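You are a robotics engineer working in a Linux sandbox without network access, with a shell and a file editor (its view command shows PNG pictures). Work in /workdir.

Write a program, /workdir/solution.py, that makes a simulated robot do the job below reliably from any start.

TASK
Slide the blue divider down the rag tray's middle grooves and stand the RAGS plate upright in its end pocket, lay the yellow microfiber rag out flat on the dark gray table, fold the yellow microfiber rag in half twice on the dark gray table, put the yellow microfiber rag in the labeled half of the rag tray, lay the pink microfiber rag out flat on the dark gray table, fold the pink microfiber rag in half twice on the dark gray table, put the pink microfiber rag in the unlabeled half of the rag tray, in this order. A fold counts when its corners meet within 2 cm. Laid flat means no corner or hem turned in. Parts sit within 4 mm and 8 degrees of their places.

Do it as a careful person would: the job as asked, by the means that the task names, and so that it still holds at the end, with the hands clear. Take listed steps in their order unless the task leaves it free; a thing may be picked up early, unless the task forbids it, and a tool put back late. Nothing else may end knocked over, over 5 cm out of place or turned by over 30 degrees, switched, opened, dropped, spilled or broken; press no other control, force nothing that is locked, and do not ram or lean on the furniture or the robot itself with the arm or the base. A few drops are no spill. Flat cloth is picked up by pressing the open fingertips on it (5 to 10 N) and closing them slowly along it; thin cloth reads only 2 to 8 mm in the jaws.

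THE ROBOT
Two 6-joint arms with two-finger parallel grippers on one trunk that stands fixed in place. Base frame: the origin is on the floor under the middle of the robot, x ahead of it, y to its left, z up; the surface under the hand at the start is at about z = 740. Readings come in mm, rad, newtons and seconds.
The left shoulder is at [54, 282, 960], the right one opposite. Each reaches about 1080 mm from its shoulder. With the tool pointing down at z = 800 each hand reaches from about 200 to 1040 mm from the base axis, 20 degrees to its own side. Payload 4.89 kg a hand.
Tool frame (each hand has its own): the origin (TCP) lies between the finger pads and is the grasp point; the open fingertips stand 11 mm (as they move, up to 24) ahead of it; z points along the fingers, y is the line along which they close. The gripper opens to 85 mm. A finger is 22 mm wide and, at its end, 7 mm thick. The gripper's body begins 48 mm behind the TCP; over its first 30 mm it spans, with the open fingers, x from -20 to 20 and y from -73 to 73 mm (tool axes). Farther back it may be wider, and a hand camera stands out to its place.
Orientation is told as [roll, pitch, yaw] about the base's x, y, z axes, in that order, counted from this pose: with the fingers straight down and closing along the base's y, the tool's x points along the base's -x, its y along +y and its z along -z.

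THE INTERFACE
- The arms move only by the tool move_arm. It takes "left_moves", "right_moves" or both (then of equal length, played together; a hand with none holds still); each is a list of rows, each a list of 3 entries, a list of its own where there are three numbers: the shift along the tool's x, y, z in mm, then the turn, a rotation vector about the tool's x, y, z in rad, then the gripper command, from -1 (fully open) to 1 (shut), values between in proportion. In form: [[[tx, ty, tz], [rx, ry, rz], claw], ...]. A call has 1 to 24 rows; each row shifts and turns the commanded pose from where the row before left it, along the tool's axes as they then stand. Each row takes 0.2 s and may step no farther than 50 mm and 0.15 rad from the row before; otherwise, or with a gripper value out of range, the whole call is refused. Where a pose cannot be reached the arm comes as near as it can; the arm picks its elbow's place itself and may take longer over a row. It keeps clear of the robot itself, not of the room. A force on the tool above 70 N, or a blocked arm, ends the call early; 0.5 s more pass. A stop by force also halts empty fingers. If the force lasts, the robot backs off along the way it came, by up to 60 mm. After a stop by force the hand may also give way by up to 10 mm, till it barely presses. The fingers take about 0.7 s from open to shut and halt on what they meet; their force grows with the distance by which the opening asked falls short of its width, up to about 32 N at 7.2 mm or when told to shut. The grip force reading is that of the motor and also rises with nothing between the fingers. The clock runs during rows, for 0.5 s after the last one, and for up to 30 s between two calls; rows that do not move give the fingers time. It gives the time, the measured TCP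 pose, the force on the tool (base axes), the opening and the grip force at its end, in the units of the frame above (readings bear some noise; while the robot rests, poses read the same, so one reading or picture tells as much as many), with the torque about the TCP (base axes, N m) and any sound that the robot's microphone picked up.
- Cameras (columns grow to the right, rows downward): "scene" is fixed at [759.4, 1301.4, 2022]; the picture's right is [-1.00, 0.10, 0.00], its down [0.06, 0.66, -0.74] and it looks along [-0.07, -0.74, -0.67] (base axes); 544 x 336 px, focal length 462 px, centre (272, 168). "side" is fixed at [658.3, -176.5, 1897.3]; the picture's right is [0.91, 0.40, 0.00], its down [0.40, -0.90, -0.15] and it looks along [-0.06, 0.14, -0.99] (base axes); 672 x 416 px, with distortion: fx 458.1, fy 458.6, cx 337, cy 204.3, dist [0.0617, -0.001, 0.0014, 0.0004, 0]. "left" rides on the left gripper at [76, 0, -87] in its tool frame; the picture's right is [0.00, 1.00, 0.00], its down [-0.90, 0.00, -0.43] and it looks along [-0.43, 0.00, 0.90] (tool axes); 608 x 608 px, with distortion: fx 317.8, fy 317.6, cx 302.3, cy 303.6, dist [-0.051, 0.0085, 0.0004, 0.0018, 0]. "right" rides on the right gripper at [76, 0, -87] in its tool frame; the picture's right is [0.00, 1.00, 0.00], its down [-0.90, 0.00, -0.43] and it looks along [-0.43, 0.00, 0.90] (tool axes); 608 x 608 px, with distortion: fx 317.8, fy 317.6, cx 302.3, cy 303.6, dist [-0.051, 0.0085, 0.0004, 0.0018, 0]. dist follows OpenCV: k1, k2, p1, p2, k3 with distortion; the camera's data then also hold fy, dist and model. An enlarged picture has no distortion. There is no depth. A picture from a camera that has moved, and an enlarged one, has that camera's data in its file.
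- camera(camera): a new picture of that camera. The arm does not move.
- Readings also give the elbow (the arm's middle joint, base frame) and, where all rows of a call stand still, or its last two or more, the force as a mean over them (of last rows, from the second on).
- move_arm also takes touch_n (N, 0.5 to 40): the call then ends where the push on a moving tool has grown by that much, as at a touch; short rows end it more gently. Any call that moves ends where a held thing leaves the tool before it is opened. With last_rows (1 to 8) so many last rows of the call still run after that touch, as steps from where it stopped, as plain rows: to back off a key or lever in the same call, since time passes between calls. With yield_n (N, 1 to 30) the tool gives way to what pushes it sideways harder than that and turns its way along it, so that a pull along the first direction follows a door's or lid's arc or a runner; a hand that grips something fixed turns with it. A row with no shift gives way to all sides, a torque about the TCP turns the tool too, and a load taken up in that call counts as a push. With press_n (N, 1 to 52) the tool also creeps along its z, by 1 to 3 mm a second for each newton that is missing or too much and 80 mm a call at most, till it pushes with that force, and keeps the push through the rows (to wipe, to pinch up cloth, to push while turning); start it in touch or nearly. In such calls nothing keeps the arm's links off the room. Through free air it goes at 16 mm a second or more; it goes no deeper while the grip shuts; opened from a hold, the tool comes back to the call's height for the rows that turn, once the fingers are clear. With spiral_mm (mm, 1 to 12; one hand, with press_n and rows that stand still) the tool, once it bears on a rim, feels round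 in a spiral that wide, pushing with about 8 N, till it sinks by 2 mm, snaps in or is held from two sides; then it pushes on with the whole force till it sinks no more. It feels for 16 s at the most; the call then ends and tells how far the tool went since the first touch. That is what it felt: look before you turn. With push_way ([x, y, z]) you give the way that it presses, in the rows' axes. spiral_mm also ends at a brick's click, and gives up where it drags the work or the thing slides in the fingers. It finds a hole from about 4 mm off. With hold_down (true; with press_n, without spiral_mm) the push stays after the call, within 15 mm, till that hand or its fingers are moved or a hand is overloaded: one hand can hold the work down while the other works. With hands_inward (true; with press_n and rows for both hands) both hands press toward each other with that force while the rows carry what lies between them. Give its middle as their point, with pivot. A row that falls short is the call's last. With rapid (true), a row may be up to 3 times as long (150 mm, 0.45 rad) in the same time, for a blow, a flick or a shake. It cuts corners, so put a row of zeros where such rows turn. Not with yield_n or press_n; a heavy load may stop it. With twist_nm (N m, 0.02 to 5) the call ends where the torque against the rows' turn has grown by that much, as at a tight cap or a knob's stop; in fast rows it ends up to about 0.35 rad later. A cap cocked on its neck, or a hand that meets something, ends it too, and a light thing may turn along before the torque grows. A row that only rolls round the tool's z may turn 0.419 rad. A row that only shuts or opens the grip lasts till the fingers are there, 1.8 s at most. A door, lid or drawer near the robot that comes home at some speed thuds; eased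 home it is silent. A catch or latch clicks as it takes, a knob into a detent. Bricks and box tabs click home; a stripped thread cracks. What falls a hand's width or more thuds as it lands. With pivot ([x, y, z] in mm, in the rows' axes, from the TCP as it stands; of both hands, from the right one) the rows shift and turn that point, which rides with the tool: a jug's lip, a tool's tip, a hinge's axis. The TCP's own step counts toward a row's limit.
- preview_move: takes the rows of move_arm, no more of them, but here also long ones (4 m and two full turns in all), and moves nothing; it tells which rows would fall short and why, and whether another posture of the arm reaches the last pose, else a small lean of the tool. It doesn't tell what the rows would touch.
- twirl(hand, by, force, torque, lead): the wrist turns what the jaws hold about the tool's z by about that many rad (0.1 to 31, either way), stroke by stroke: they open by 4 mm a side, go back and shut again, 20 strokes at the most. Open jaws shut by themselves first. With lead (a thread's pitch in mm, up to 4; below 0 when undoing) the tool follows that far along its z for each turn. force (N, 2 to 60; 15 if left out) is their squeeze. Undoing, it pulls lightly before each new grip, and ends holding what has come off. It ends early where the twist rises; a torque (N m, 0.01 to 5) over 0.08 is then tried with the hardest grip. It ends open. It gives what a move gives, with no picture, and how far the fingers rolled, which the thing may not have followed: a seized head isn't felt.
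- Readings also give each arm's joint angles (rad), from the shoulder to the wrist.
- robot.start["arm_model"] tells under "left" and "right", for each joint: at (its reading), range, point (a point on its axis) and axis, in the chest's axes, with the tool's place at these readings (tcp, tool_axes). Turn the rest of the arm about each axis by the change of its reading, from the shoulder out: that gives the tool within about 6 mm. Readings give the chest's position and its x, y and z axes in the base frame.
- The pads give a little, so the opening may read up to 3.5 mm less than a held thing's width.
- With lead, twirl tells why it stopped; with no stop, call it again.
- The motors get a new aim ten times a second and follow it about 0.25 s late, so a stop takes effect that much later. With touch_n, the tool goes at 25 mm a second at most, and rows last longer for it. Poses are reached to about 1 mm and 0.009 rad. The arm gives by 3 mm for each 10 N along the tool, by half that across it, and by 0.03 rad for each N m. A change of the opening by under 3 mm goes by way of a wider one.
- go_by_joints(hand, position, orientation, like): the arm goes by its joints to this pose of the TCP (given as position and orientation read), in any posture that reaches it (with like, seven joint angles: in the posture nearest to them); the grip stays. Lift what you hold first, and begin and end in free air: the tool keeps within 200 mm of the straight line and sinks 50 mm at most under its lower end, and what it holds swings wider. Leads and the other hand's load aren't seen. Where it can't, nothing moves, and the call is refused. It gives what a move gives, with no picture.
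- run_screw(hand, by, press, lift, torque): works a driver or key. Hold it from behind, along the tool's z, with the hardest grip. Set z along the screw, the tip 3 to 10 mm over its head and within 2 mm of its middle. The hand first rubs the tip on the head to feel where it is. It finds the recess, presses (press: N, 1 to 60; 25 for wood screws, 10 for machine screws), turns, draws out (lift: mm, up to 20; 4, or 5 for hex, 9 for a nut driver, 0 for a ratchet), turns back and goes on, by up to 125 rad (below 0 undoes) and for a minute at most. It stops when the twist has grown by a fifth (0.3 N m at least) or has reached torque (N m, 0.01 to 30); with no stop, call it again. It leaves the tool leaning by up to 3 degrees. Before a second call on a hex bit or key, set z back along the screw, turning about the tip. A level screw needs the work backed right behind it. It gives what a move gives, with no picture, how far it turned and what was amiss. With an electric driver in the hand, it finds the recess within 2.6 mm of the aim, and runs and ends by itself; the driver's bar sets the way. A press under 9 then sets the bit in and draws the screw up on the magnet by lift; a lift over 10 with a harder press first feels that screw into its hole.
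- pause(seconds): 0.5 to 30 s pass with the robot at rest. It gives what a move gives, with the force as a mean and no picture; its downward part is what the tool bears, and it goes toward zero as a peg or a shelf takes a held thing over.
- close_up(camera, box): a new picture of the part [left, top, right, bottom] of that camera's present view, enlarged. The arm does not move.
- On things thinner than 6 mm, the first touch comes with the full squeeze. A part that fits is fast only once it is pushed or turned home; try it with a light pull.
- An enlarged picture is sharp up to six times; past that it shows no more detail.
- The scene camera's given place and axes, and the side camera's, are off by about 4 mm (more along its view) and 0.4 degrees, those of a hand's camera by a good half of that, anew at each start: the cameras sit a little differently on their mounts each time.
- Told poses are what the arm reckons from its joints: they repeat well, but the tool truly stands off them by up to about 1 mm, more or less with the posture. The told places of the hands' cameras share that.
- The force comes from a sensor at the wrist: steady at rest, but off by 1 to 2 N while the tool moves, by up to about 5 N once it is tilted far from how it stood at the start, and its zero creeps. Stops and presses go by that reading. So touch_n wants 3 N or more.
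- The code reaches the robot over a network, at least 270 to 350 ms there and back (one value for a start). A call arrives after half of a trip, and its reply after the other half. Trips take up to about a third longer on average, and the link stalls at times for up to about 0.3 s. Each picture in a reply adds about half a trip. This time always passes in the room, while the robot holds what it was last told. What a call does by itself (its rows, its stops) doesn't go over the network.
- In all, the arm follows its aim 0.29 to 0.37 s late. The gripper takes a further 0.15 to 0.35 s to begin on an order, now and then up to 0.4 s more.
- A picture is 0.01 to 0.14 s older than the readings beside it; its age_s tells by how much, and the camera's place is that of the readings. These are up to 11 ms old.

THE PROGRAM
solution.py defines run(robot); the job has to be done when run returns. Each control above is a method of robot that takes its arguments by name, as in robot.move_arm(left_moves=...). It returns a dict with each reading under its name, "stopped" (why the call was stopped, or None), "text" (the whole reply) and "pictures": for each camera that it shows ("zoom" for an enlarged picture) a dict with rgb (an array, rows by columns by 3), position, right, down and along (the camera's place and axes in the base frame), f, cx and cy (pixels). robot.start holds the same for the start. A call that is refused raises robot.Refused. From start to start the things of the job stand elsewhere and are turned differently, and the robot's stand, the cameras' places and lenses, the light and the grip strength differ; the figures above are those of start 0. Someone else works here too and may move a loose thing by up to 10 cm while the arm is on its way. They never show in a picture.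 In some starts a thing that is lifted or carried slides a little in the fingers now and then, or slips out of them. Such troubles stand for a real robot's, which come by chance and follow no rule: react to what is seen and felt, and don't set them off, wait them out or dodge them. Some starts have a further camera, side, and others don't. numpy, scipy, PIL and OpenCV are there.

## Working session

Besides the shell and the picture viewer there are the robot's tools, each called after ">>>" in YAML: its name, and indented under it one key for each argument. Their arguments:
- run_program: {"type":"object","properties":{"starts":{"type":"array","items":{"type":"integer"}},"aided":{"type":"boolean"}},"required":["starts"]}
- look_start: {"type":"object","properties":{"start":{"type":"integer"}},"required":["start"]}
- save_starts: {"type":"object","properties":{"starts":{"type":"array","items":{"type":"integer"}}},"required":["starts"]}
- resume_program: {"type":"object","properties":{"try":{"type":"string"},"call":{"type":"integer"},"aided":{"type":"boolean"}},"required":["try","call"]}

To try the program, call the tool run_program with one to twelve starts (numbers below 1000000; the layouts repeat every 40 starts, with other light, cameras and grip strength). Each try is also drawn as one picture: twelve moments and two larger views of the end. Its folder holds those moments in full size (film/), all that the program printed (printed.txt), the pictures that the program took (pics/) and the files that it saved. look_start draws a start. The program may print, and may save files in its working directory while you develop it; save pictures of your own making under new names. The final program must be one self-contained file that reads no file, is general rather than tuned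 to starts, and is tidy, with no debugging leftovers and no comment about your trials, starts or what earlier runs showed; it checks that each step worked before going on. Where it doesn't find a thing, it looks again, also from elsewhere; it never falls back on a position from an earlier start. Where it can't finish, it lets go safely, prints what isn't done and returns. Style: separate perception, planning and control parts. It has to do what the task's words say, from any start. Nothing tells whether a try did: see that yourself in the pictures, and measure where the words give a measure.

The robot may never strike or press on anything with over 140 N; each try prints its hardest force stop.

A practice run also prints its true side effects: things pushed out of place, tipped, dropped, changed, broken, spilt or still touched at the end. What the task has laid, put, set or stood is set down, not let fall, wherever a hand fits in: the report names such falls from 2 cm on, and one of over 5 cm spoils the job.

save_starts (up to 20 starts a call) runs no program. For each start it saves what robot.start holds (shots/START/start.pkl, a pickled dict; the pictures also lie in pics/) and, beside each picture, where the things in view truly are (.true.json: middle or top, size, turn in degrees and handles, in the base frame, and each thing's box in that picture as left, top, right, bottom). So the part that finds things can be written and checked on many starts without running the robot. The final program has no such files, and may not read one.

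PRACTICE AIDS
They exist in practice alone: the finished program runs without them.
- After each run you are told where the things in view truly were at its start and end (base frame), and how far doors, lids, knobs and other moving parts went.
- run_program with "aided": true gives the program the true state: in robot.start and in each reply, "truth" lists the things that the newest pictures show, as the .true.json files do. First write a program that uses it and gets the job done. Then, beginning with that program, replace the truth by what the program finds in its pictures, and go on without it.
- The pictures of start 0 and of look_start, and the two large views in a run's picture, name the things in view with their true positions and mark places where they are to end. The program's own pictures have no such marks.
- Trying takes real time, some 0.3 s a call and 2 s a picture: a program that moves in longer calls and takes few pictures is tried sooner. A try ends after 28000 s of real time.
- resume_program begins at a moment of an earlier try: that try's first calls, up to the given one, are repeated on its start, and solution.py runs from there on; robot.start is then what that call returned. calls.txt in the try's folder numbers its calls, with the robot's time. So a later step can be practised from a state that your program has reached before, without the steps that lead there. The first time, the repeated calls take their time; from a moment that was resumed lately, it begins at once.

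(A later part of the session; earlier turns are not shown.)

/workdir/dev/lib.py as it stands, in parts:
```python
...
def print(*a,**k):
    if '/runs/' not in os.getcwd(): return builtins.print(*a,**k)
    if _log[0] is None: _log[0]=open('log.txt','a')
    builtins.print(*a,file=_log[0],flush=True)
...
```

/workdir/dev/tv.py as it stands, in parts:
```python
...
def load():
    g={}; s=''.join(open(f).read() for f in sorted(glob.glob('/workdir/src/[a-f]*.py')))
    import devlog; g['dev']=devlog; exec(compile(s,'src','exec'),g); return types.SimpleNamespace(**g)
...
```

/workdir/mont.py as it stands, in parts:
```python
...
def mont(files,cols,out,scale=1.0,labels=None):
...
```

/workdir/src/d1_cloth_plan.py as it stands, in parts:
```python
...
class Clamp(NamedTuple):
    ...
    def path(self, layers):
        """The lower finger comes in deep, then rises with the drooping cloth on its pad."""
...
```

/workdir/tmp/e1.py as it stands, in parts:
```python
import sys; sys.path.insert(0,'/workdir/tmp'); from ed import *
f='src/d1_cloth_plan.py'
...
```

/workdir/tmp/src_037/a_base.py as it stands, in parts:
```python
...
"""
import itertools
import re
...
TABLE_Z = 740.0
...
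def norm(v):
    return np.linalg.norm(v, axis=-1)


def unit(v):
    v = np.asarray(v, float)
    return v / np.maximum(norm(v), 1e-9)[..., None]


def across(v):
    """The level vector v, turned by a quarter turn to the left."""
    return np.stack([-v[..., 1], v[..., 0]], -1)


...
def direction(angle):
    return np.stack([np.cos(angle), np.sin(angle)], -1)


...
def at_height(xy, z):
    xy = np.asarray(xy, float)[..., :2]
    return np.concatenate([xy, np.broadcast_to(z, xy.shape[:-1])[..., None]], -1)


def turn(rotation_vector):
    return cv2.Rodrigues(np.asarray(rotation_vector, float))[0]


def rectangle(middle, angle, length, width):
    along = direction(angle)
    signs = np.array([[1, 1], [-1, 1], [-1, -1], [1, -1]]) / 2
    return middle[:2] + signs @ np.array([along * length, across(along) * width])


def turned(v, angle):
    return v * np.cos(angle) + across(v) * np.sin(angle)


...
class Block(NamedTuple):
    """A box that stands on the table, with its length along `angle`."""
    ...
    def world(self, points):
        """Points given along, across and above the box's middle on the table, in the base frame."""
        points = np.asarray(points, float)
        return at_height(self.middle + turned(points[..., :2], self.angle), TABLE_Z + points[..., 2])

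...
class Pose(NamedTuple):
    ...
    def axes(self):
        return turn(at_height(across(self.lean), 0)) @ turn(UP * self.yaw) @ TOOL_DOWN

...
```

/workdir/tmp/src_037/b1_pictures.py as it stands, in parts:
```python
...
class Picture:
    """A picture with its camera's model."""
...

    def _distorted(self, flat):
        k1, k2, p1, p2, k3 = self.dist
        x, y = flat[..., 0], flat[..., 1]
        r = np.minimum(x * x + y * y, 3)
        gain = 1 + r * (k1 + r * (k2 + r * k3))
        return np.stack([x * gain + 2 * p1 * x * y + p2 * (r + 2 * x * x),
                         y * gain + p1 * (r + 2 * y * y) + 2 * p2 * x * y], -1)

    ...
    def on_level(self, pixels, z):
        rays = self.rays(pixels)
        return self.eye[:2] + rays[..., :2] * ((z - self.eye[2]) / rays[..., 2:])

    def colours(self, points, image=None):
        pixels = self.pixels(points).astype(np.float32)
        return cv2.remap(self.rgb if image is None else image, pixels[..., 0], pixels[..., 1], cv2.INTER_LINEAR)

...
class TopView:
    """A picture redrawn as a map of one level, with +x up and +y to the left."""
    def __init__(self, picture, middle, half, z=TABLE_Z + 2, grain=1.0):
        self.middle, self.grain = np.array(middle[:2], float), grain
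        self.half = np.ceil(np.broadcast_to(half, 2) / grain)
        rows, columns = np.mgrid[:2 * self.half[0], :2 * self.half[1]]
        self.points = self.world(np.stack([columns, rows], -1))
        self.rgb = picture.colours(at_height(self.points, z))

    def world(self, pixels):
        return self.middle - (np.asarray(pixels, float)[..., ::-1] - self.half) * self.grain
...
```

View /workdir/v/a.png

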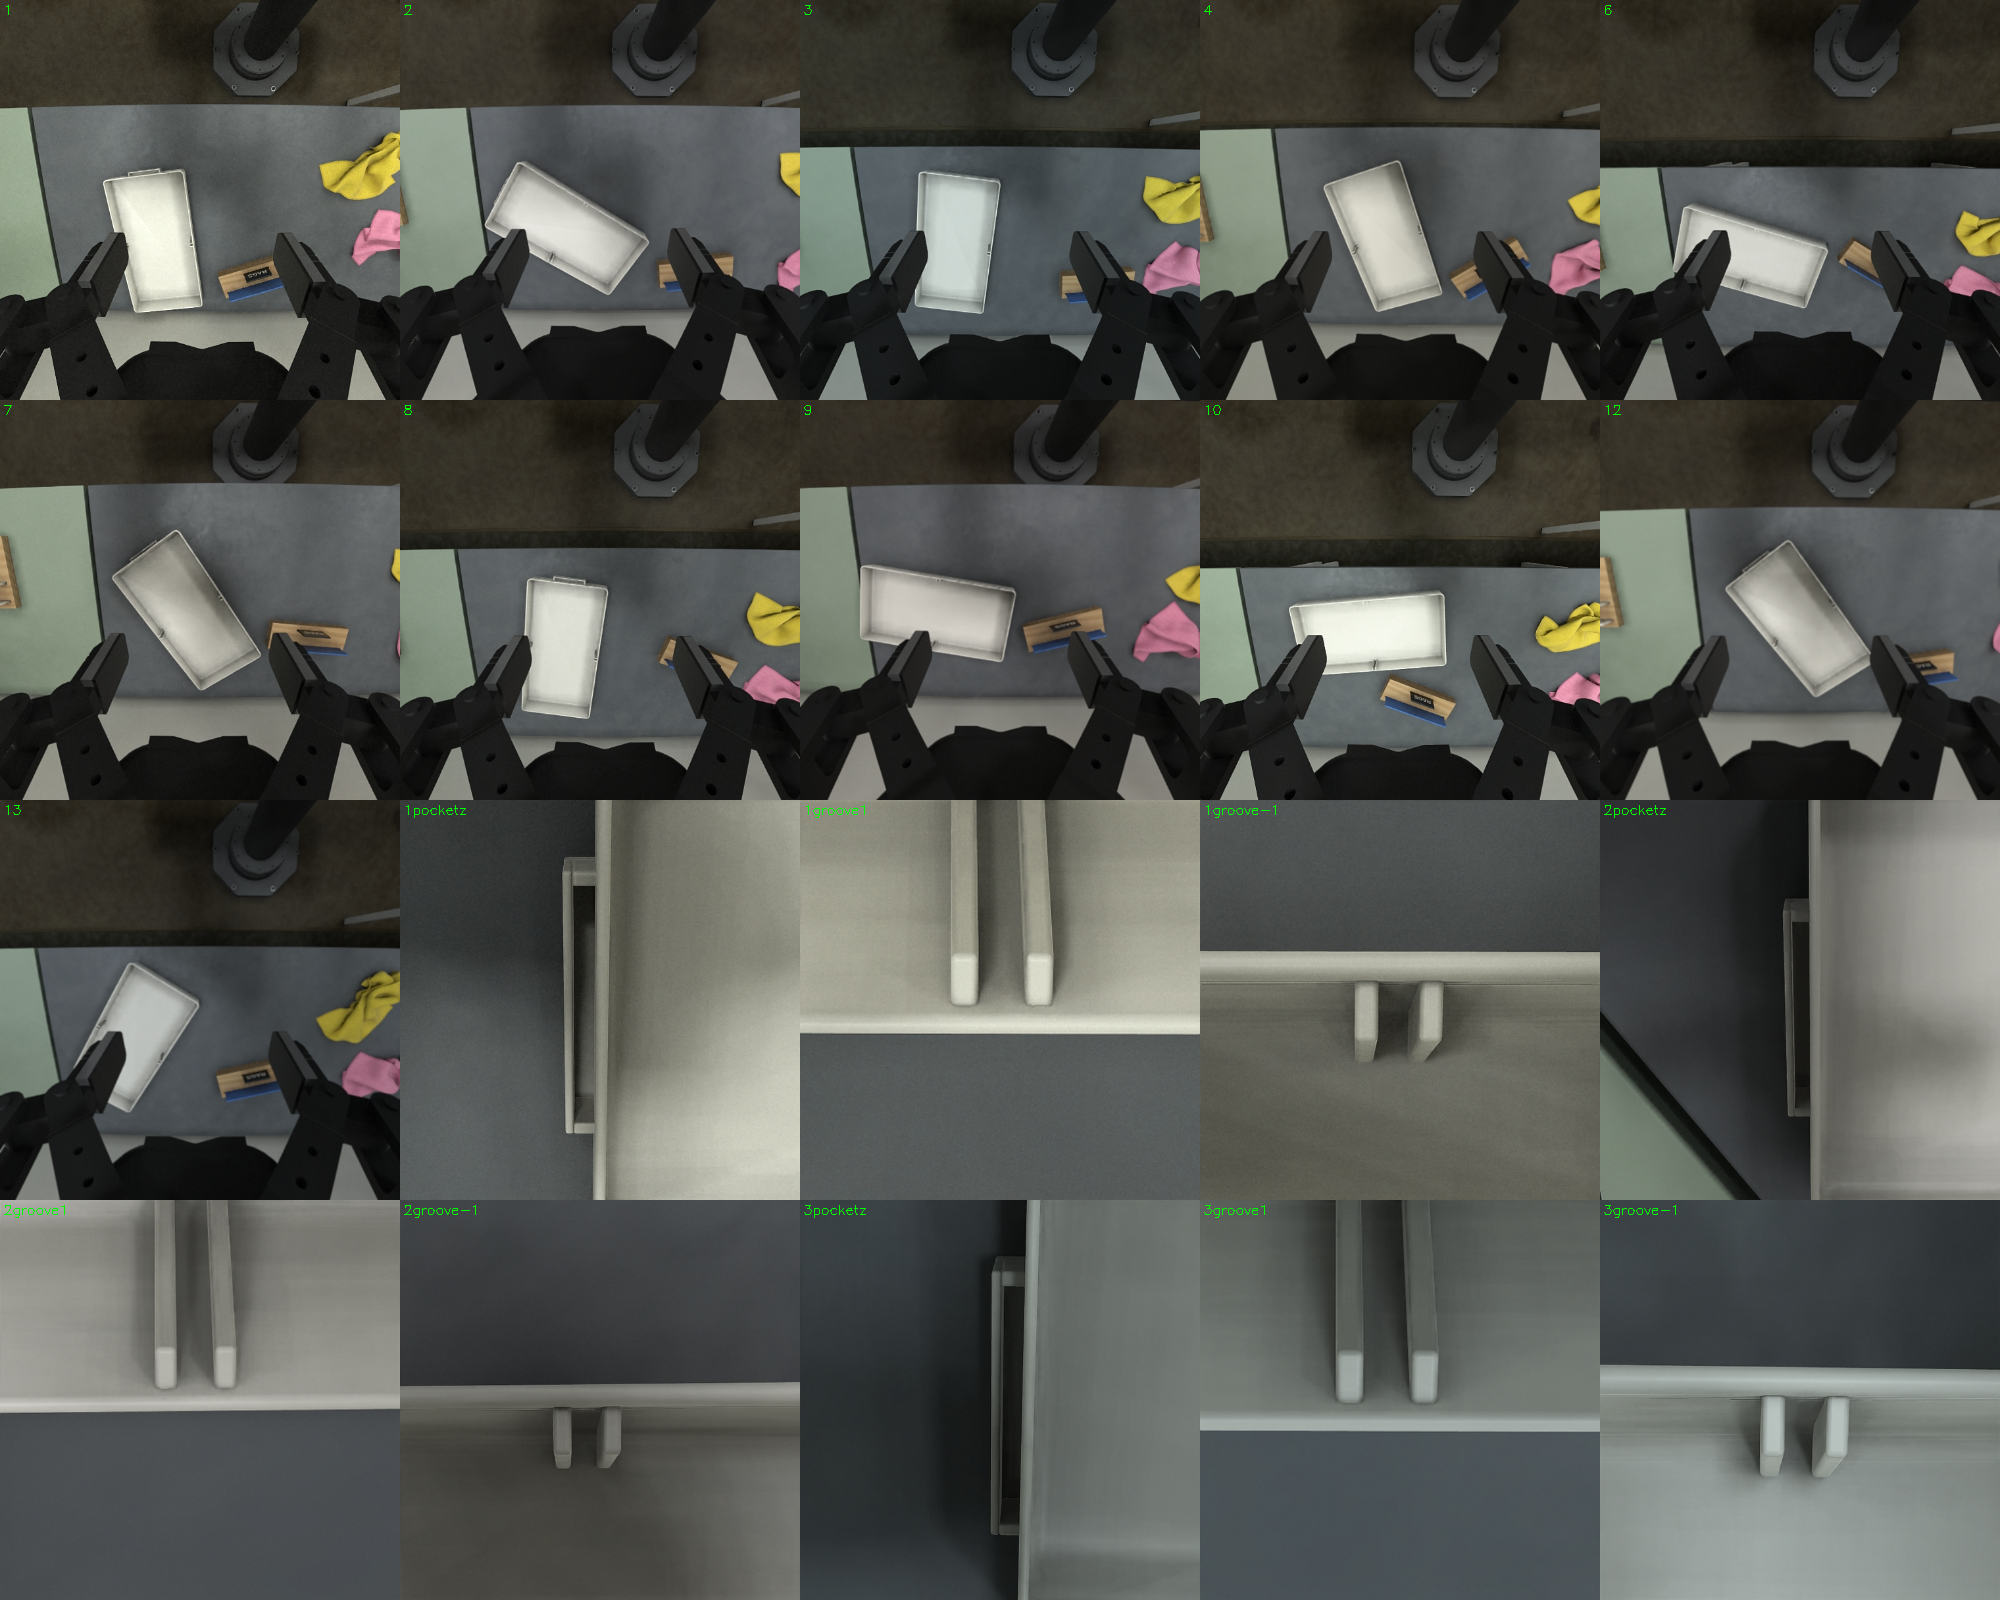

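```bash
cd /workdir && cat > tmp/e2.py <<'E'
import sys; sys.path.insert(0,'/workdir/tmp'); from ed import *
f='src/b1_pictures.py'
sub(f,'''    def _distorted''','''    def corrected(self, fix):
        """The picture with its camera shifted (mm) and turned (rad) along its own axes."""
        other = copy.copy(self)
        other.eye, other.axes = self.eye + fix[:3] @ self.axes, turn(fix[3:]) @ self.axes
        return other

    def _distorted''')
sub(f,'''    def colours(self''','''    def shows(self, points):
        pixels = self.pixels(points)
        return ((pixels > 3) & (pixels < self.size - 4)).all(-1)

    def colours(self''')
sub(f,'''        self.rgb = picture.colours(at_height(self.points, z))
''','''        self.rgb = picture.colours(at_height(self.points, z))
        self.shown = picture.shows(at_height(self.points, z))
''')
sub('src/a_base.py','import itertools','import copy\nimport itertools')
E
python3 tmp/e2.py; cat > src/b3_blocks.py <<'E'


# ---------------------------------------------------------------- perception: table, tray, holder and parts

TRAY_SIZE = np.array([386.0, 196.0, 49.0])
HOLDER_SIZE = np.array([210.0, 75.0, 28.0])
CAMERA_DOUBT = np.array([2.5, 2.5, 2.5, 0.005, 0.005, 0.005])


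def brightness(rgb):
    return rgb.astype(np.float32).mean(-1)


def warmth(rgb):
    return rgb[..., 0].astype(np.float32) - rgb[..., 2]


def coldness(rgb):
    return -warmth(rgb)


def search_block(picture, feature, size, middle, half):
    """Where a top of this size stands out most from its ground, and what share of its outline shows there."""
    grain = 3.0
    top = TopView(picture, middle, half, TABLE_Z + size[2], grain)
    image = cv2.GaussianBlur(feature(top.rgb), (0, 0), 1.0)
    slope = -np.stack(np.gradient(image), -1) * cv2.erode(top.shown.astype(np.uint8), np.ones((7, 7)))[..., None]
    slope = (slope / np.hypot(norm(slope), 6)[..., None]).astype(np.float32)
    radius = int(norm(size[:2]) / 2 / grain) + 2
    best = (-1.0, None)
    for angle in np.arange(0, np.pi, 2 * grain / size[0]):
        kernel = np.zeros((2 * radius + 1, 2 * radius + 1, 2), np.float32)
        corners = rectangle(np.zeros(2), angle, *size[:2]) / grain
        for a, b in zip(np.roll(corners, 1, 0), corners):
            rows, columns = np.round(radius - np.linspace(a, b, int(norm(b - a)))).astype(int).T
            kernel[rows, columns] = across(unit(b - a))
        score = sum(cv2.filter2D(slope[..., i], -1, kernel[..., i], borderType=cv2.BORDER_CONSTANT) for i in (0, 1))
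        at = np.unravel_index(score.argmax(), score.shape)
        if score[at] / norm(kernel).sum() > best[0]:
            best = score[at] / norm(kernel).sum(), Block(top.points[at], angle, size)
    return best[::-1]


class Edges(NamedTuple):
    """Pixels on the edges of a block's top, with the side (0 to 3, in quarter turns) that each belongs to."""
    picture: Picture
    pixels: np.ndarray
    sides: np.ndarray

    def offsets(self, block, fix=np.zeros(6)):
        """How far outside the block's outline these edges lie."""
        points = self.picture.corrected(fix).on_level(self.pixels, TABLE_Z + block.size[2]) - block.middle
        return (points * direction(block.angle + self.sides * np.pi / 2)).sum(-1) - block.size[self.sides % 2] / 2


def steepest_drops(profiles, smoothing):
    """For each profile, where it falls most steeply, in steps, and how steeply."""
    drop = -ndimage.gaussian_filter1d(profiles, smoothing, axis=1, order=1, mode="nearest")
    at = drop[:, 1:-1].argmax(1) + 1
    before, peak, after = (drop[np.arange(len(at)), at + i] for i in (-1, 0, 1))
    inner = peak > np.maximum(drop[:, 0], drop[:, -1])
    return at + 0.5 * (after - before) / np.maximum(2 * peak - before - after, 1e-6) * inner, peak * inner


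def find_edges(picture, feature, block, reach):
    """The top's edges within this reach of where they are expected, on the sides whose faces the camera can't see."""
    image, z = feature(picture.rgb), TABLE_Z + block.size[2]
    step = 0.4 * (picture.eye[2] - z) / picture.focal[0]
    offsets = np.arange(-reach, reach, step)
    pixels, sides = [np.zeros((0, 2))], [np.zeros(0, int)]
    for side in range(4):
        outward, half = direction(block.angle + side * np.pi / 2), block.size[side % 2] / 2
        if (picture.eye[:2] - block.middle) @ outward > half + 1:
            continue
        extent = block.size[1 - side % 2] / 2
        line = block.middle + outward * half + np.outer(np.linspace(-1, 1, 30) * (extent - min(12, extent * 0.6)), across(outward))
        points = at_height(line[:, None] + np.outer(offsets, outward), z)
        at, drop = steepest_drops(picture.colours(points, image), 2.0)
        good = picture.shows(points).all(1) & (drop > max(1.2, 0.3 * np.percentile(drop, 75)))
        pixels.append(picture.pixels(at_height(line + np.outer(at * step - reach, outward), z))[good])
        sides.append(np.full(good.sum(), side))
    return Edges(picture, np.vstack(pixels), np.hstack(sides))


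def fit_edges(views, block, doubt=CAMERA_DOUBT * 1e-3):
    """The block's place and the camera's fix, within its doubt, that suit the edges of all views best."""
    def placed(x):
        return Block(block.middle + x[:2], block.angle + x[2] / 100, block.size)

    def misfit(x):
        return np.hstack([*(edges.offsets(placed(x), x[3:] * doubt) for edges in views), 0.3 * x[3:], 0.01 * x[:3]])

    x = optimize.least_squares(misfit, np.zeros(9), loss="soft_l1", f_scale=0.25).x
    return placed(x), x[3:] * doubt


def measure_block(picture, feature, block, reaches=(9, 3), least=10):
    """The block's exact place, from a rough one; None unless its edges show both along and across."""
    for reach in reaches:
        edges = find_edges(picture, feature, block, reach)
        block, _ = fit_edges([edges], block)
    agree = edges.sides[abs(edges.offsets(block)) < 1.5]
    return block if min((agree % 2 == 0).sum(), (agree % 2 == 1).sum()) >= least else None


def camera_fix(pictures, tray):
    """How the camera truly sits on the hand, from views of the tray all round; and by how much they still disagree."""
    fix = np.zeros(6)
    for reach in (9, 3):
        views = [find_edges(picture.corrected(fix), brightness, tray, reach)._replace(picture=picture) for picture in pictures]
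        tray, fix = fit_edges(views, tray, CAMERA_DOUBT)
    misfit = max(np.median(abs(edges.offsets(tray, fix))) if len(edges.sides) > 20 else np.inf for edges in views)
    return fix, tray, misfit
E
cat > tmp/p1.py <<'E'
import sys; sys.path.insert(0,'/workdir/dev'); from tv import *
import time
np.set_printoptions(precision=2,suppress=True,linewidth=200)
NS=(0,1,2,3,4,6,7,8,9,10,12,13)
def get(n,k):
    p,t=pickle.load(open(glob.glob(f'/workdir/runs/028_start{n}/*_{k}.pkl')[0],'rb')); return L.Picture(p)
def truth(n): return {t['name']:t for t in pickle.load(open(f'/workdir/shots/{n}/truth.pkl','rb'))}
if __name__=='__main__':
  for n in NS:
    T=truth(n); P=get(n,'wide_right'); t=time.time()
    tray,s=L.search_block(P,L.brightness,L.TRAY_SIZE,[720,-380],[330,360]); hol,s2=L.search_block(P,L.warmth,L.HOLDER_SIZE,[800,-80],[280,360]); t=time.time()-t
    hc=(np.array(T['tray divider']['centre'])+T['label plate']['centre'])[:2]/2
    d=lambda a,b:round((np.degrees(a)-b+90)%180-90,1)
    pics=[get(n,k) for k in('tray0','tray1','pocket','tray_high')]
    t0=L.measure_block(pics[3],L.brightness,tray)
    fix,t1,mis=L.camera_fix(pics,t0)
    a=np.radians(T['rag tray']['yaw'])
    print(n,round(s,2),tray.middle-T['rag tray']['centre'][:2],d(tray.angle,T['rag tray']['yaw']+90),'|',round(s2,2),hol.middle-hc,d(hol.angle,T['tray divider']['yaw']),round(t,1),'|',L.turned(t1.middle-T['rag tray']['centre'][:2],-a),d(t1.angle,T['rag tray']['yaw']+90),fix[:3],np.degrees(fix[3:]),round(mis,2))
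E
python3 tmp/p1.py
```

```text
Traceback (most recent call last):
  File "/workdir/tmp/p1.py", line 16, in <module>
    fix,t1,mis=L.camera_fix(pics,t0)
               ~~~~~~~~~~~~^^^^^^^^^
  File "src", line 515, in camera_fix
  File "src", line 472, in find_edges
AttributeError: 'NoneType' object has no attribute 'size'
```

```bash
cd /workdir && cat > tmp/p2.py <<'E'
from p1 import *
n=0;T=truth(n); P=get(n,'wide_right')
tray,s=L.search_block(P,L.brightness,L.TRAY_SIZE,[720,-380],[330,360]); print(tray,s,T['rag tray'])
P=get(n,'tray_high'); e=L.find_edges(P,L.brightness,tray,9)
for k in range(4): print(k,e.offsets(tray)[e.sides==k])
E
cd tmp && python3 p2.py
```

```text
Block(middle=array([ 618., -266.]), angle=np.float64(1.4145077720207253), size=array([386., 196.,  49.])) 0.8975079 {'name': 'rag tray', 'centre': [617.0, -273.0, 765.0], 'size': [196.0, 393.0, 50.0], 'yaw': -9.0, 'tilt': 0, 'foot_top_z': [740.0, 790.0], 'box': [225, 215, 383, 399]}
0 [-4.17 -4.   -4.07 -4.11 -4.05 -3.95 -3.94 -4.   -3.88 -3.87 -3.79 -3.92 -3.9  -3.74 -3.74 -3.74 -3.65 -3.74 -3.74 -3.71 -3.65 -3.65 -3.56 -3.59 -3.52 -3.5  -3.44 -3.5  -3.39 -3.52]
1 [-3.85 -3.48 -3.45 -3.4  -3.37 -3.17 -3.19 -3.08 -2.96 -2.98 -2.77 -2.74 -2.73 -2.67 -2.41 -2.47 -2.38 -2.28 -2.31 -2.16 -2.07 -2.02 -1.94 -1.88 -1.83 -1.7  -1.64 -1.51 -1.47 -1.38]
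2 [-2.44 -2.36 -2.19 -2.37 -2.33 -2.27 -2.01 -2.09 -2.12 -1.84 -1.84 -1.81 -1.86 -1.7  -1.6  -1.49 -1.46 -1.41 -1.34 -1.33 -1.33 -1.16 -1.17 -1.1  -1.01 -0.95 -0.87 -0.81 -0.86 -0.81]
3 [-0.35 -0.09 -0.08 -0.12  0.03  0.28  0.3   0.32  0.29  0.54  0.66  0.69  0.69  1.04  1.16  1.14  0.93  1.35  1.42  1.52  1.37  1.6   1.44  1.89  1.93  1.95  2.29  2.16  2.17  2.31]
```

```bash
cd /workdir && sed -i 's/TRAY_SIZE = np.array(\[386.0, 196.0, 49.0\])/TRAY_SIZE = np.array([381.0, 196.0, 49.0])/' src/b3_blocks.py && cd tmp && python3 p1.py && cat > p2.py <<'E'
from p1 import *
from scipy import optimize
for n in NS:
    T=truth(n); P=get(n,'wide_right'); tray,s=L.search_block(P,L.brightness,L.TRAY_SIZE,T['rag tray']['centre'],[250,250])
    pics=[get(n,k) for k in('tray0','tray1','pocket','tray_high','wide_right')]
    fix,tray,mis=L.camera_fix(pics,tray)
    V=[L.find_edges(p.corrected(fix),L.brightness,tray,3)._replace(picture=p) for p in pics]
    def f(x):
        b=L.Block(tray.middle+x[:2],tray.angle+x[2]/100,L.TRAY_SIZE+[x[9],x[10],0])
        return np.hstack([e.offsets(b,x[3:9]*L.CAMERA_DOUBT) for e in V]+[.3*x[3:9]])
    x=optimize.least_squares(f,np.zeros(11),loss='soft_l1',f_scale=.25).x; b=L.Block(tray.middle+x[:2],tray.angle+x[2]/100,L.TRAY_SIZE+[x[9],x[10],0]); fix=x[3:9]*L.CAMERA_DOUBT
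    print(n,b.size,fix[:3],np.degrees(fix[3:]),' | '.join(' '.join(f'{np.median(e.offsets(b,fix)[e.sides==k]):+.2f}' if (e.sides==k).sum()>5 else '  -  ' for k in range(4)) for e in V))
E
python3 p2.py
```

```text
0 0.91 [1. 4.] -0.7 | 0.39 [ 8. 93.] -12.2 1.5 | [0.53 4.13] -0.7 [-0.7  -0.9  -2.43] [ 0.02  0.2  -0.26] 0.58
1 0.83 [3. 2.] 0.2 | 0.65 [-17.5  -4. ] -1.0 1.4 | [-0.39  4.53] -0.0 [-3.23 -0.17  3.3 ] [-0.02 -0.23 -0.14] 0.54
2 0.89 [-4.  2.] 0.7 | 0.47 [-23.   -8.5] -0.4 1.4 | [0.11 4.1 ] -0.2 [ 3.97 -0.55 -2.55] [ 0.38  0.48 -0.59] 0.39
3 0.79 [-7. -3.] -0.7 | 0.38 [-17.  -11.5] -0.7 1.4 | [-0.31  4.14] -0.4 [ 1.62 -0.04  1.11] [ 0.04 -0.03  0.21] 0.61
4 0.95 [-5.  2.] 0.0 | 0.54 [-17.   -8.5] 1.1 1.4 | [0.43 4.24] 0.3 [ 1.09  0.12 -0.46] [-0.04  0.49  0.2 ] 0.4
Block(middle=array([ 618., -269.]), angle=np.float64(1.4015748031496063), size=array([381., 196.,  49.])) 0.90508837 {'name': 'rag tray', 'centre': [617.0, -273.0, 765.0], 'size': [196.0, 393.0, 50.0], 'yaw': -9.0, 'tilt': 0, 'foot_top_z': [740.0, 790.0], 'box': [225, 215, 383, 399]}
0 [2.53 2.38 2.32 2.27 2.05 2.17 2.09 1.99 2.07 2.02 1.9  1.87 1.66 1.68 1.71 1.69 1.7  1.65 1.56 1.48 1.43 1.32 1.32 1.33 1.23 1.16 1.14 0.97 1.06 0.99]
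1 [-0.77 -0.84 -0.92 -1.17 -1.17 -1.22 -1.36 -1.39 -1.48 -1.53 -1.6  -1.73 -1.75 -1.86 -1.97 -2.11 -2.07 -2.31 -2.43 -2.4  -2.41 -2.56 -2.67 -2.77 -2.87 -2.9  -3.01 -3.02 -3.16 -3.22]
2 [-1.85 -1.8  -1.79 -1.84 -1.95 -2.05 -1.9  -1.98 -2.08 -1.94 -1.93 -1.95 -2.14 -2.06 -2.02 -2.06 -2.01 -2.09 -2.09 -2.05 -2.15 -2.15 -2.16 -2.25 -2.24 -2.23 -2.27 -2.2  -2.35 -2.42]
3 [ 1.45  1.5   1.47  1.27  1.3   1.26  1.21  0.97  0.88  0.98  0.87  0.7   0.71  0.67  0.59  0.68  0.43  0.3   0.39  0.25 -0.14 -0.04  0.01  0.22 -0.14 -0.18 -0.27 -0.16 -0.2  -0.45]Traceback (most recent call last):
  File "/workdir/tmp/p1.py", line 14, in <module>
    pics=[get(n,k) for k in('tray0','tray1','pocket','tray_high')]
          ~~~^^^^^
  File "/workdir/tmp/p1.py", line 6, in get
    p,t=pickle.load(open(glob.glob(f'/workdir/runs/028_start{n}/*_{k}.pkl')[0],'rb')); return L.Picture(p)
                         ~~~~~~~~~~~~~~~~~~~~~~~~~~~~~~~~~~~~~~~~~~~~~~~~~~^^^
IndexError: list index out of range
```

```bash
cd /workdir/tmp && cat >> p1.py <<'E'
def gets(n,ks): return [get(n,k) for k in ks if glob.glob(f'/workdir/runs/028_start{n}/*_{k}.pkl')]
E
cat > p2.py <<'E'
from p1 import *
from scipy import optimize
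for n in NS:
    T=truth(n); P=get(n,'wide_right'); tray,s=L.search_block(P,L.brightness,L.TRAY_SIZE,T['rag tray']['centre'],[250,250])
    pics=gets(n,('tray0','tray1','pocket','tray_high','wide_right'))
    fix,tray,mis=L.camera_fix(pics,tray)
    V=[L.find_edges(p.corrected(fix),L.brightness,tray,3)._replace(picture=p) for p in pics]
    def f(x):
        b=L.Block(tray.middle+x[:2],tray.angle+x[2]/100,L.TRAY_SIZE+[x[9],x[10],0])
        return np.hstack([e.offsets(b,x[3:9]*L.CAMERA_DOUBT) for e in V]+[.3*x[3:9]])
    x=optimize.least_squares(f,np.zeros(11),loss='soft_l1',f_scale=.25).x; b=L.Block(tray.middle+x[:2],tray.angle+x[2]/100,L.TRAY_SIZE+[x[9],x[10],0]); fix=x[3:9]*L.CAMERA_DOUBT
    print(n,b.size[:2],fix[:3],np.degrees(fix[3:]),' | '.join(' '.join(f'{np.median(e.offsets(b,fix)[e.sides==k]):+.2f}' if (e.sides==k).sum()>5 else '  -  ' for k in range(4)) for e in V))
E
python3 p2.py
```

```text
0 [384.42 196.28] [-1.03  0.94 -3.91] [-0.26  0.08  0.  ] +0.23 -0.13 +0.07 +0.09 | -0.14 -0.12 -0.19 -0.09 |   -   +0.04   -   -0.08 | -0.00 +0.21 +0.10 -0.13 | -0.04   -   -0.01 +0.23
1 [384.22 196.01] [-0.67  0.2   1.81] [0.03 0.09 0.09] -0.03 +0.03 -0.11 -0.15 | +0.06 +0.26 +0.44 +0.05 |   -   -0.05   -   -0.28 | +0.09 -0.10 -0.14 +0.13 | -0.12   -     -   +0.03
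2 [384.44 196.16] [ 0.13  1.21 -4.11] [ 0.12 -0.17 -0.29] +0.14 -0.11 -0.30 -0.06 | +0.04 +0.10 +0.04 -0.03 |   -   +0.06 +0.08 -0.08 | -0.14 -0.00 +0.08 +0.00 | +0.02   -   +0.05 +0.10
3 [383.76 195.91] [-0.95  0.33 -0.05] [ 0.04 -0.46  0.35] +0.06 -0.34 -0.24 +0.05 | -0.08 -0.05 +0.31 +0.13 |   -   -0.03 -0.01 +0.04 | +0.01 +0.29 -0.06 -0.33 |   -   +0.17 +0.06 +0.10
4 [383.81 195.85] [-1.68  1.24 -1.63] [-0.17  0.11  0.03] +0.20 +0.05 -0.02 -0.04 | -0.06 +0.00 +0.01 -0.13 |   -   -0.31   -   -0.20 | -0.13 +0.03 +0.03 +0.18 | +0.02   -     -   +0.02
6 [384.07 195.91] [-0.02  0.48 -3.01] [0.01 0.02 0.27] -0.00 -0.01 +0.03 -0.10 |   -   -0.08   -   +0.06 | -0.03 +0.05 -0.00 +0.03 | +0.01   -   +0.01 +0.01
7 [384.32 196.15] [ 0.19 -0.56 -2.44] [ 0.06 -0.05 -0.11] +0.46 +0.08 +0.06 +0.11 | -0.23 -0.02 -0.10 -0.17 |   -   +0.12 -0.04 -0.05 | -0.03 -0.07 -0.04 +0.08 | +0.03   -   +0.07 +0.04
8 [384.54 196.2 ] [-2.08 -1.91 -1.27] [-0.03 -0.01  0.13] +0.12 -0.14 -0.10 -0.10 | -0.02 -0.25 +0.20 +0.04 |   -   -0.18   -   +0.07 | -0.03 +0.17 -0.07 -0.10 |   -   +0.22 +0.01 +0.04
9 [384.33 196.09] [-1.48 -0.01 -6.82] [-0.02 -0.11  0.19] -0.03 -0.07 +0.01 -0.00 |   -   +0.09   -   +0.00 | +0.02 +0.03 -0.04 +0.03 | -0.03   -   +0.04 -0.02
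10 [383.99 195.74] [ 0.61 -0.95  0.95] [ 0.08 -0.13 -0.01] +0.31 +0.03 +0.14 +0.15 | -0.37 -0.30 -0.26 -0.18 |   -   -0.05   -   +0.19 | -0.02 +0.16 +0.05 -0.06 | +0.02   -   -0.01 +0.13
12 [384.68 196.47] [-0.55 -1.05 -3.06] [-0.23 -0.2  -0.01] -0.12 -0.16 -0.08 -0.12 | +0.11 -0.02 +0.07 -0.01 |   -   -0.05   -   -0.06 | -0.01 +0.20 +0.05 +0.04 | -0.01   -   -0.08 +0.07
13 [385.21 196.9 ] [ 0.78  0.38 -0.95] [ 0.23 -0.07  0.03] +0.19 -0.17 +0.08 +0.11 | -0.22 -0.31 +0.00 -0.15 |   -   +0.04   -   +0.03 | +0.01 +0.08 -0.11 -0.17 |   -   +0.24 +0.15 +0.20
```

```bash
cd /workdir && sed -i 's/TRAY_SIZE = np.array(\[381.0, 196.0, 49.0\])/TRAY_SIZE = np.array([384.0, 196.0, 48.5])/' src/b3_blocks.py && cd tmp && cat > p2.py <<'E'
from p1 import *
from scipy import ndimage
ims=[]
for n in NS:
    T=truth(n); P=get(n,'wide_right'); tray0,s=L.search_block(P,L.brightness,L.TRAY_SIZE,T['rag tray']['centre'],[250,250])
    for ks in(('tray0','tray1','pocket','tray_high'),('tray0','tray_high','wide_right')):
        fix,tray,mis=L.camera_fix(gets(n,ks),tray0); out=[]
        tray=L.measure_block(get(n,'tray0').corrected(fix),L.brightness,tray)
        if n<4:
          for k in('groove1','groove-1'):
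            P=get(n,k).corrected(fix); c=P.on_level(P.size/2,786); sg=np.sign(L.turned(c-tray.middle,-tray.angle)[1])
            u,v=np.meshgrid(np.arange(-15,15,.1),np.arange(80,102,.1)); im=P.colours(tray.world(np.stack([u,v*sg,u*0+46],-1)))
            im=cv2.normalize(im,None,0,255,cv2.NORM_MINMAX); im[:,150]=[255,0,0]; im[::10,:5]=[0,255,0]; im[:5,::10]=[0,255,0]; im[140,:20]=[0,0,255]; ims.append(im[...,::-1].copy())
        print(n,fix[:3],np.degrees(fix[3:]),round(mis,2),tray.middle,round(np.degrees(tray.angle),2),end=' || ')
    print()
mont(ims,4,'/workdir/v/a.png',1.5,['']*16)
E
python3 p2.py
```

```text
0 [-0.7   0.28 -3.21] [-0.17  0.14 -0.04] 0.14 [ 618.12 -268.95] 80.58 || 0 [-3.17  1.81 -2.59] [-0.3   0.08  0.08] 0.14 [ 618.79 -271.39] 80.71 || 
1 [-0.85  0.13  2.4 ] [-0.01  0.08  0.05] 0.19 [ 757.55 -410.88] 7.03 || 1 [-0.09  0.03  2.3 ] [0.03 0.14 0.15] 0.2 [ 757.68 -410.91] 7.12 || 
2 [ 0.25  0.66 -3.45] [ 0.17 -0.14 -0.35] 0.09 [ 717.28 -381.34] 57.21 || 2 [ 0.2   1.87 -3.11] [ 0.07 -0.1  -0.23] 0.17 [ 717.69 -382.23] 57.33 || 
3 [-0.99 -0.06  0.23] [ 0.07 -0.46  0.35] 0.21 [ 761.6  -412.53] 172.88 || 3 [-1.16 -0.17  0.03] [ 0.04 -0.51  0.25] 0.14 [ 761.28 -412.75] 172.78 || 
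4 [-1.37  0.77 -1.34] [-0.11  0.15  0.03] 0.1 [ 741.86 -334.85] 18.29 || 4 [-1.63  1.21 -1.18] [-0.16  0.12  0.02] 0.09 [ 741.91 -335.09] 18.28 || 
6 [ 0.29 -0.1  -2.61] [ 0.06 -0.01  0.29] 0.06 [ 792.09 -436.22] 72.53 || 6 [-0.19  0.11 -2.54] [ 0.03 -0.02  0.22] 0.13 [ 792.06 -436.53] 72.46 || 
7 [ 0.81 -0.89 -1.84] [ 0.08  0.05 -0.17] 0.14 [ 673.02 -322.84] 33.97 || 7 [ 0.91 -0.55 -1.42] [ 0.08  0.04 -0.01] 0.1 [ 673.2  -323.22] 34.13 || 
8 [-1.42 -2.1  -0.52] [-0.04  0.1   0.1 ] 0.15 [ 774.59 -402.23] 172.3 || 8 [-2.3  -2.37 -0.61] [-0.02 -0.03  0.08] 0.21 [ 774.52 -402.44] 172.31 || 
9 [-0.82 -0.54 -6.25] [ 0.02 -0.05  0.14] 0.07 [ 669.08 -464.4 ] 80.38 || 9 [-1.39 -0.76 -6.32] [ 0.02 -0.14  0.16] 0.18 [ 668.84 -464.33] 80.41 || 
10 [ 0.39 -1.58  1.26] [ 0.17 -0.16 -0.01] 0.23 [ 724.   -371.77] 95.13 || 10 [ 0.95 -1.41  1.45] [ 0.1  -0.19 -0.04] 0.12 [ 723.84 -370.95] 95.11 || 
12 [-0.38 -1.39 -2.16] [-0.22 -0.17 -0.02] 0.22 [ 690.68 -287.97] 36.04 || 12 [ 0.02 -0.88 -2.06] [-0.28 -0.1   0.2 ] 0.25 [ 690.49 -288.42] 36.25 || 
13 [1.76 0.17 0.27] [0.2  0.08 0.01] 0.17 [ 749.11 -480.81] 147.82 || 13 [1.11 0.08 0.42] [ 0.2  -0.04  0.02] 0.38 [ 748.95 -480.78] 147.86 || 
```

View /workdir/v/a.png

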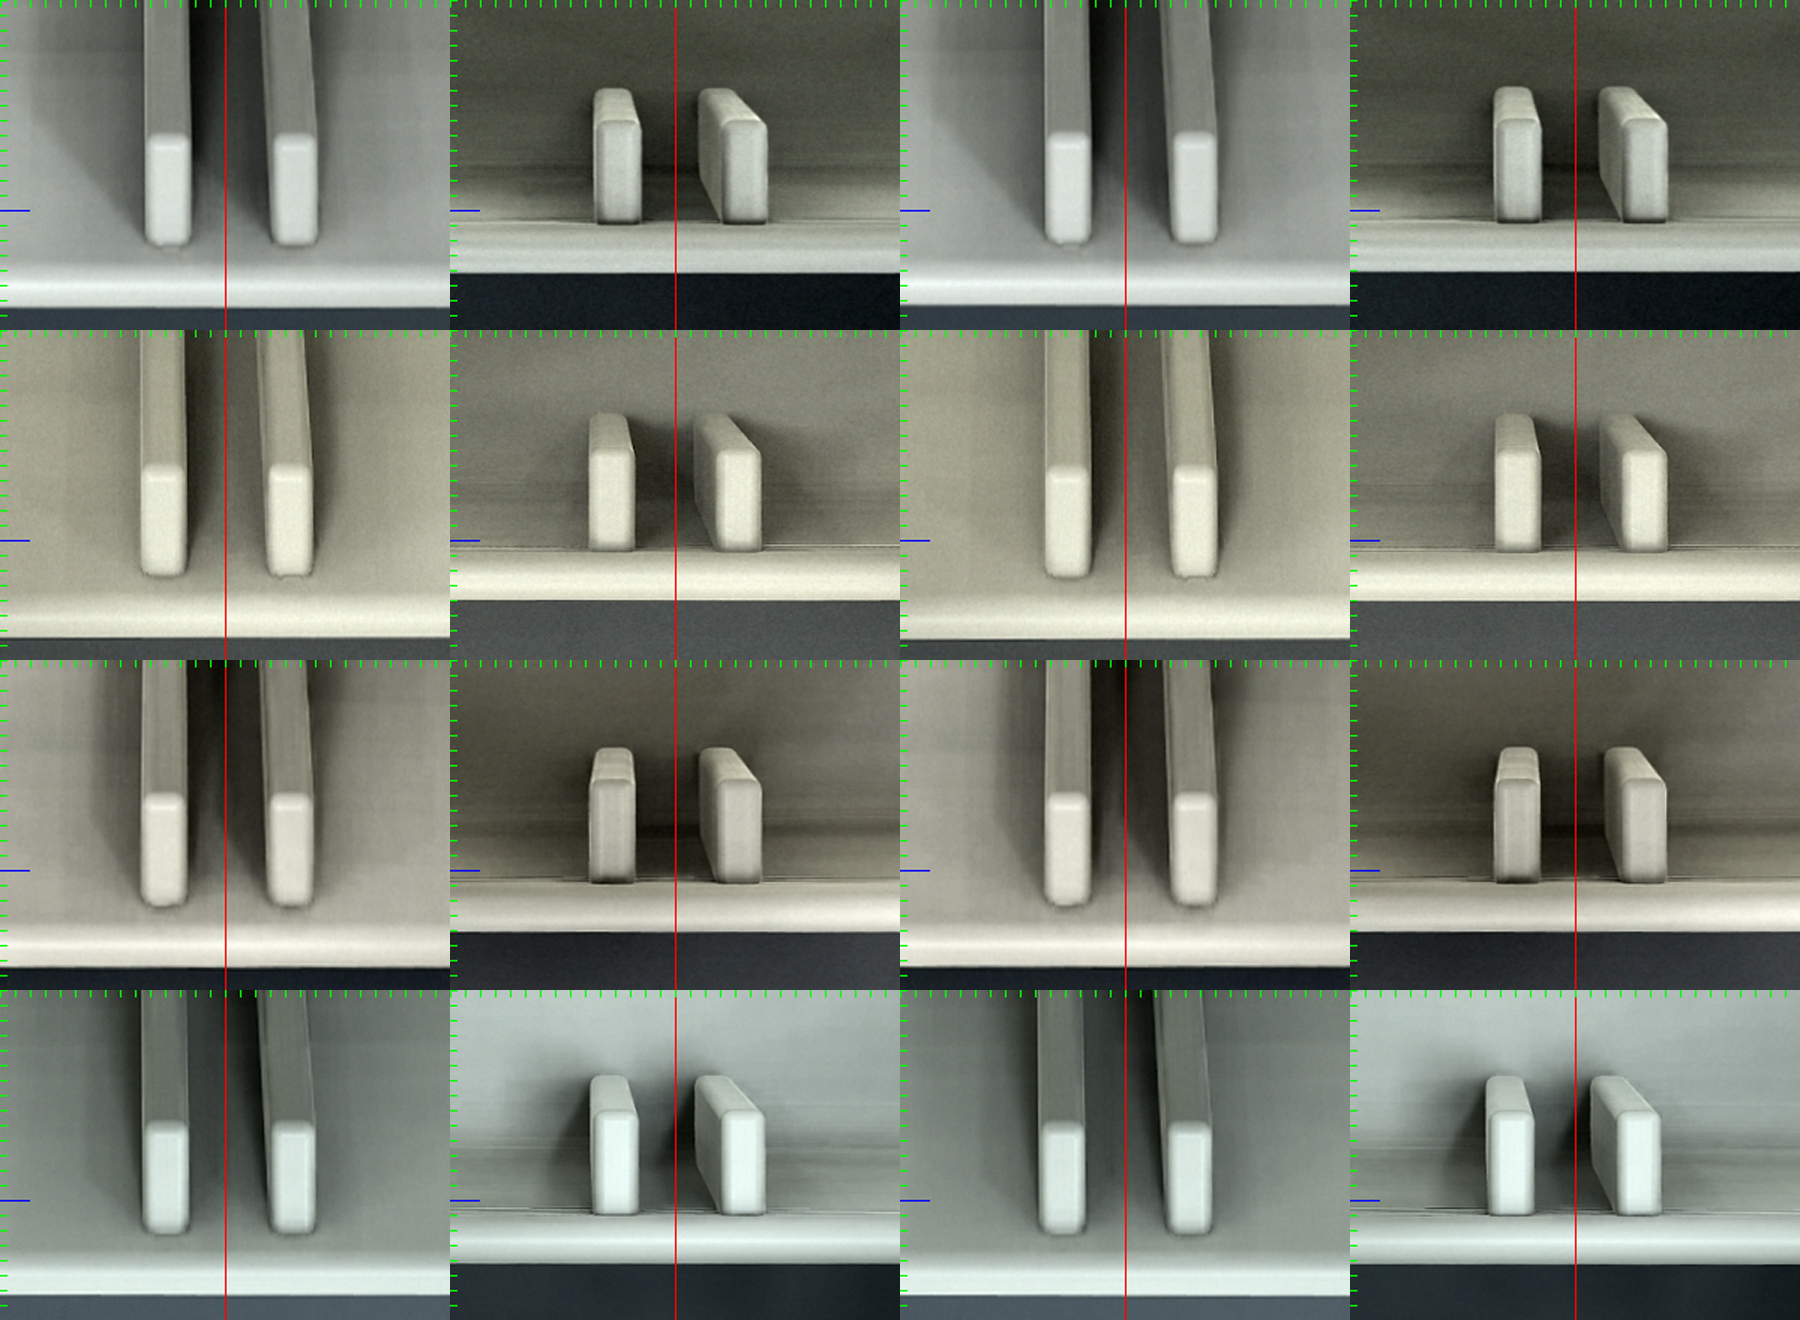

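```bash
cd /workdir/tmp && cat > p2.py <<'E'
from p1 import *
ims=[];nm=[]
for n in (0,1,2,3,7,8,12):
    T=truth(n); P=get(n,'wide_right'); tray0,s=L.search_block(P,L.brightness,L.TRAY_SIZE,T['rag tray']['centre'],[250,250])
    fix,tray,mis=L.camera_fix(gets(n,('tray0','tray1','pocket','tray_high')),tray0)
    lab=np.array(T['labeled half of the rag tray']['top'][:2])
    if (lab-tray.middle)@L.direction(tray.angle)<0: tray=tray._replace(angle=tray.angle+np.pi)
    print(n,L.turned(lab-tray.middle,-tray.angle),L.turned(T['unlabeled half of the rag tray']['top'][:2]-tray.middle,-tray.angle))
    for k in (('pocketz',) if n<4 else ())+(('tray_high',) if n in(1,7,8,12) else()):
        P=get(n,k).corrected(fix); e=L.turned(P.eye[:2]-tray.middle,-tray.angle); print('  eye',e,P.eye[2])
        v,u=np.meshgrid(np.arange(-50,50,.125),np.arange(180,215,.125)); im=P.colours(tray.world(np.stack([u,v,u*0+30],-1)))
        im=cv2.normalize(im,None,0,255,cv2.NORM_MINMAX); im[::8,:5]=[0,255,0]; im[:5,::8]=[0,255,0]; im[96,:30]=[255,0,0]; im[:14,::80]=[255,0,0]; ims.append(im[...,::-1].copy()); nm.append(f'{n} {k} {e.round()} {P.eye[2]:.0f}')
mont(ims,2,'/workdir/v/a.png',1.2,nm)
E
python3 p2.py
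```

```text
0 [95.37 -0.46] [-96.32   0.15]
  eye [195.43 -76.2 ] 972.026578420609
1 [96.22  0.23] [-96.16   0.81]
  eye [195.94 -74.22] 964.9860781451213
  eye [78.63 -8.04] 1134.886072586253
2 [95.96 -0.35] [-96.55  -0.57]
  eye [193.46 -77.59] 972.0894215210582
3 [94.96  0.55] [-96.55   0.73]
  eye [189.96 -76.3 ] 970.0136719857927
7 [95.63  0.7 ] [-96.03   0.8 ]
  eye [ 68.42 -43.08] 1138.5803199915883
8 [96.59 -0.37] [-95.18  -0.1 ]
  eye [82.62 10.57] 1136.9756232066593
12 [95.01  0.22] [-96.81   0.02]
  eye [ 66.75 -45.92] 1138.142077038835
```

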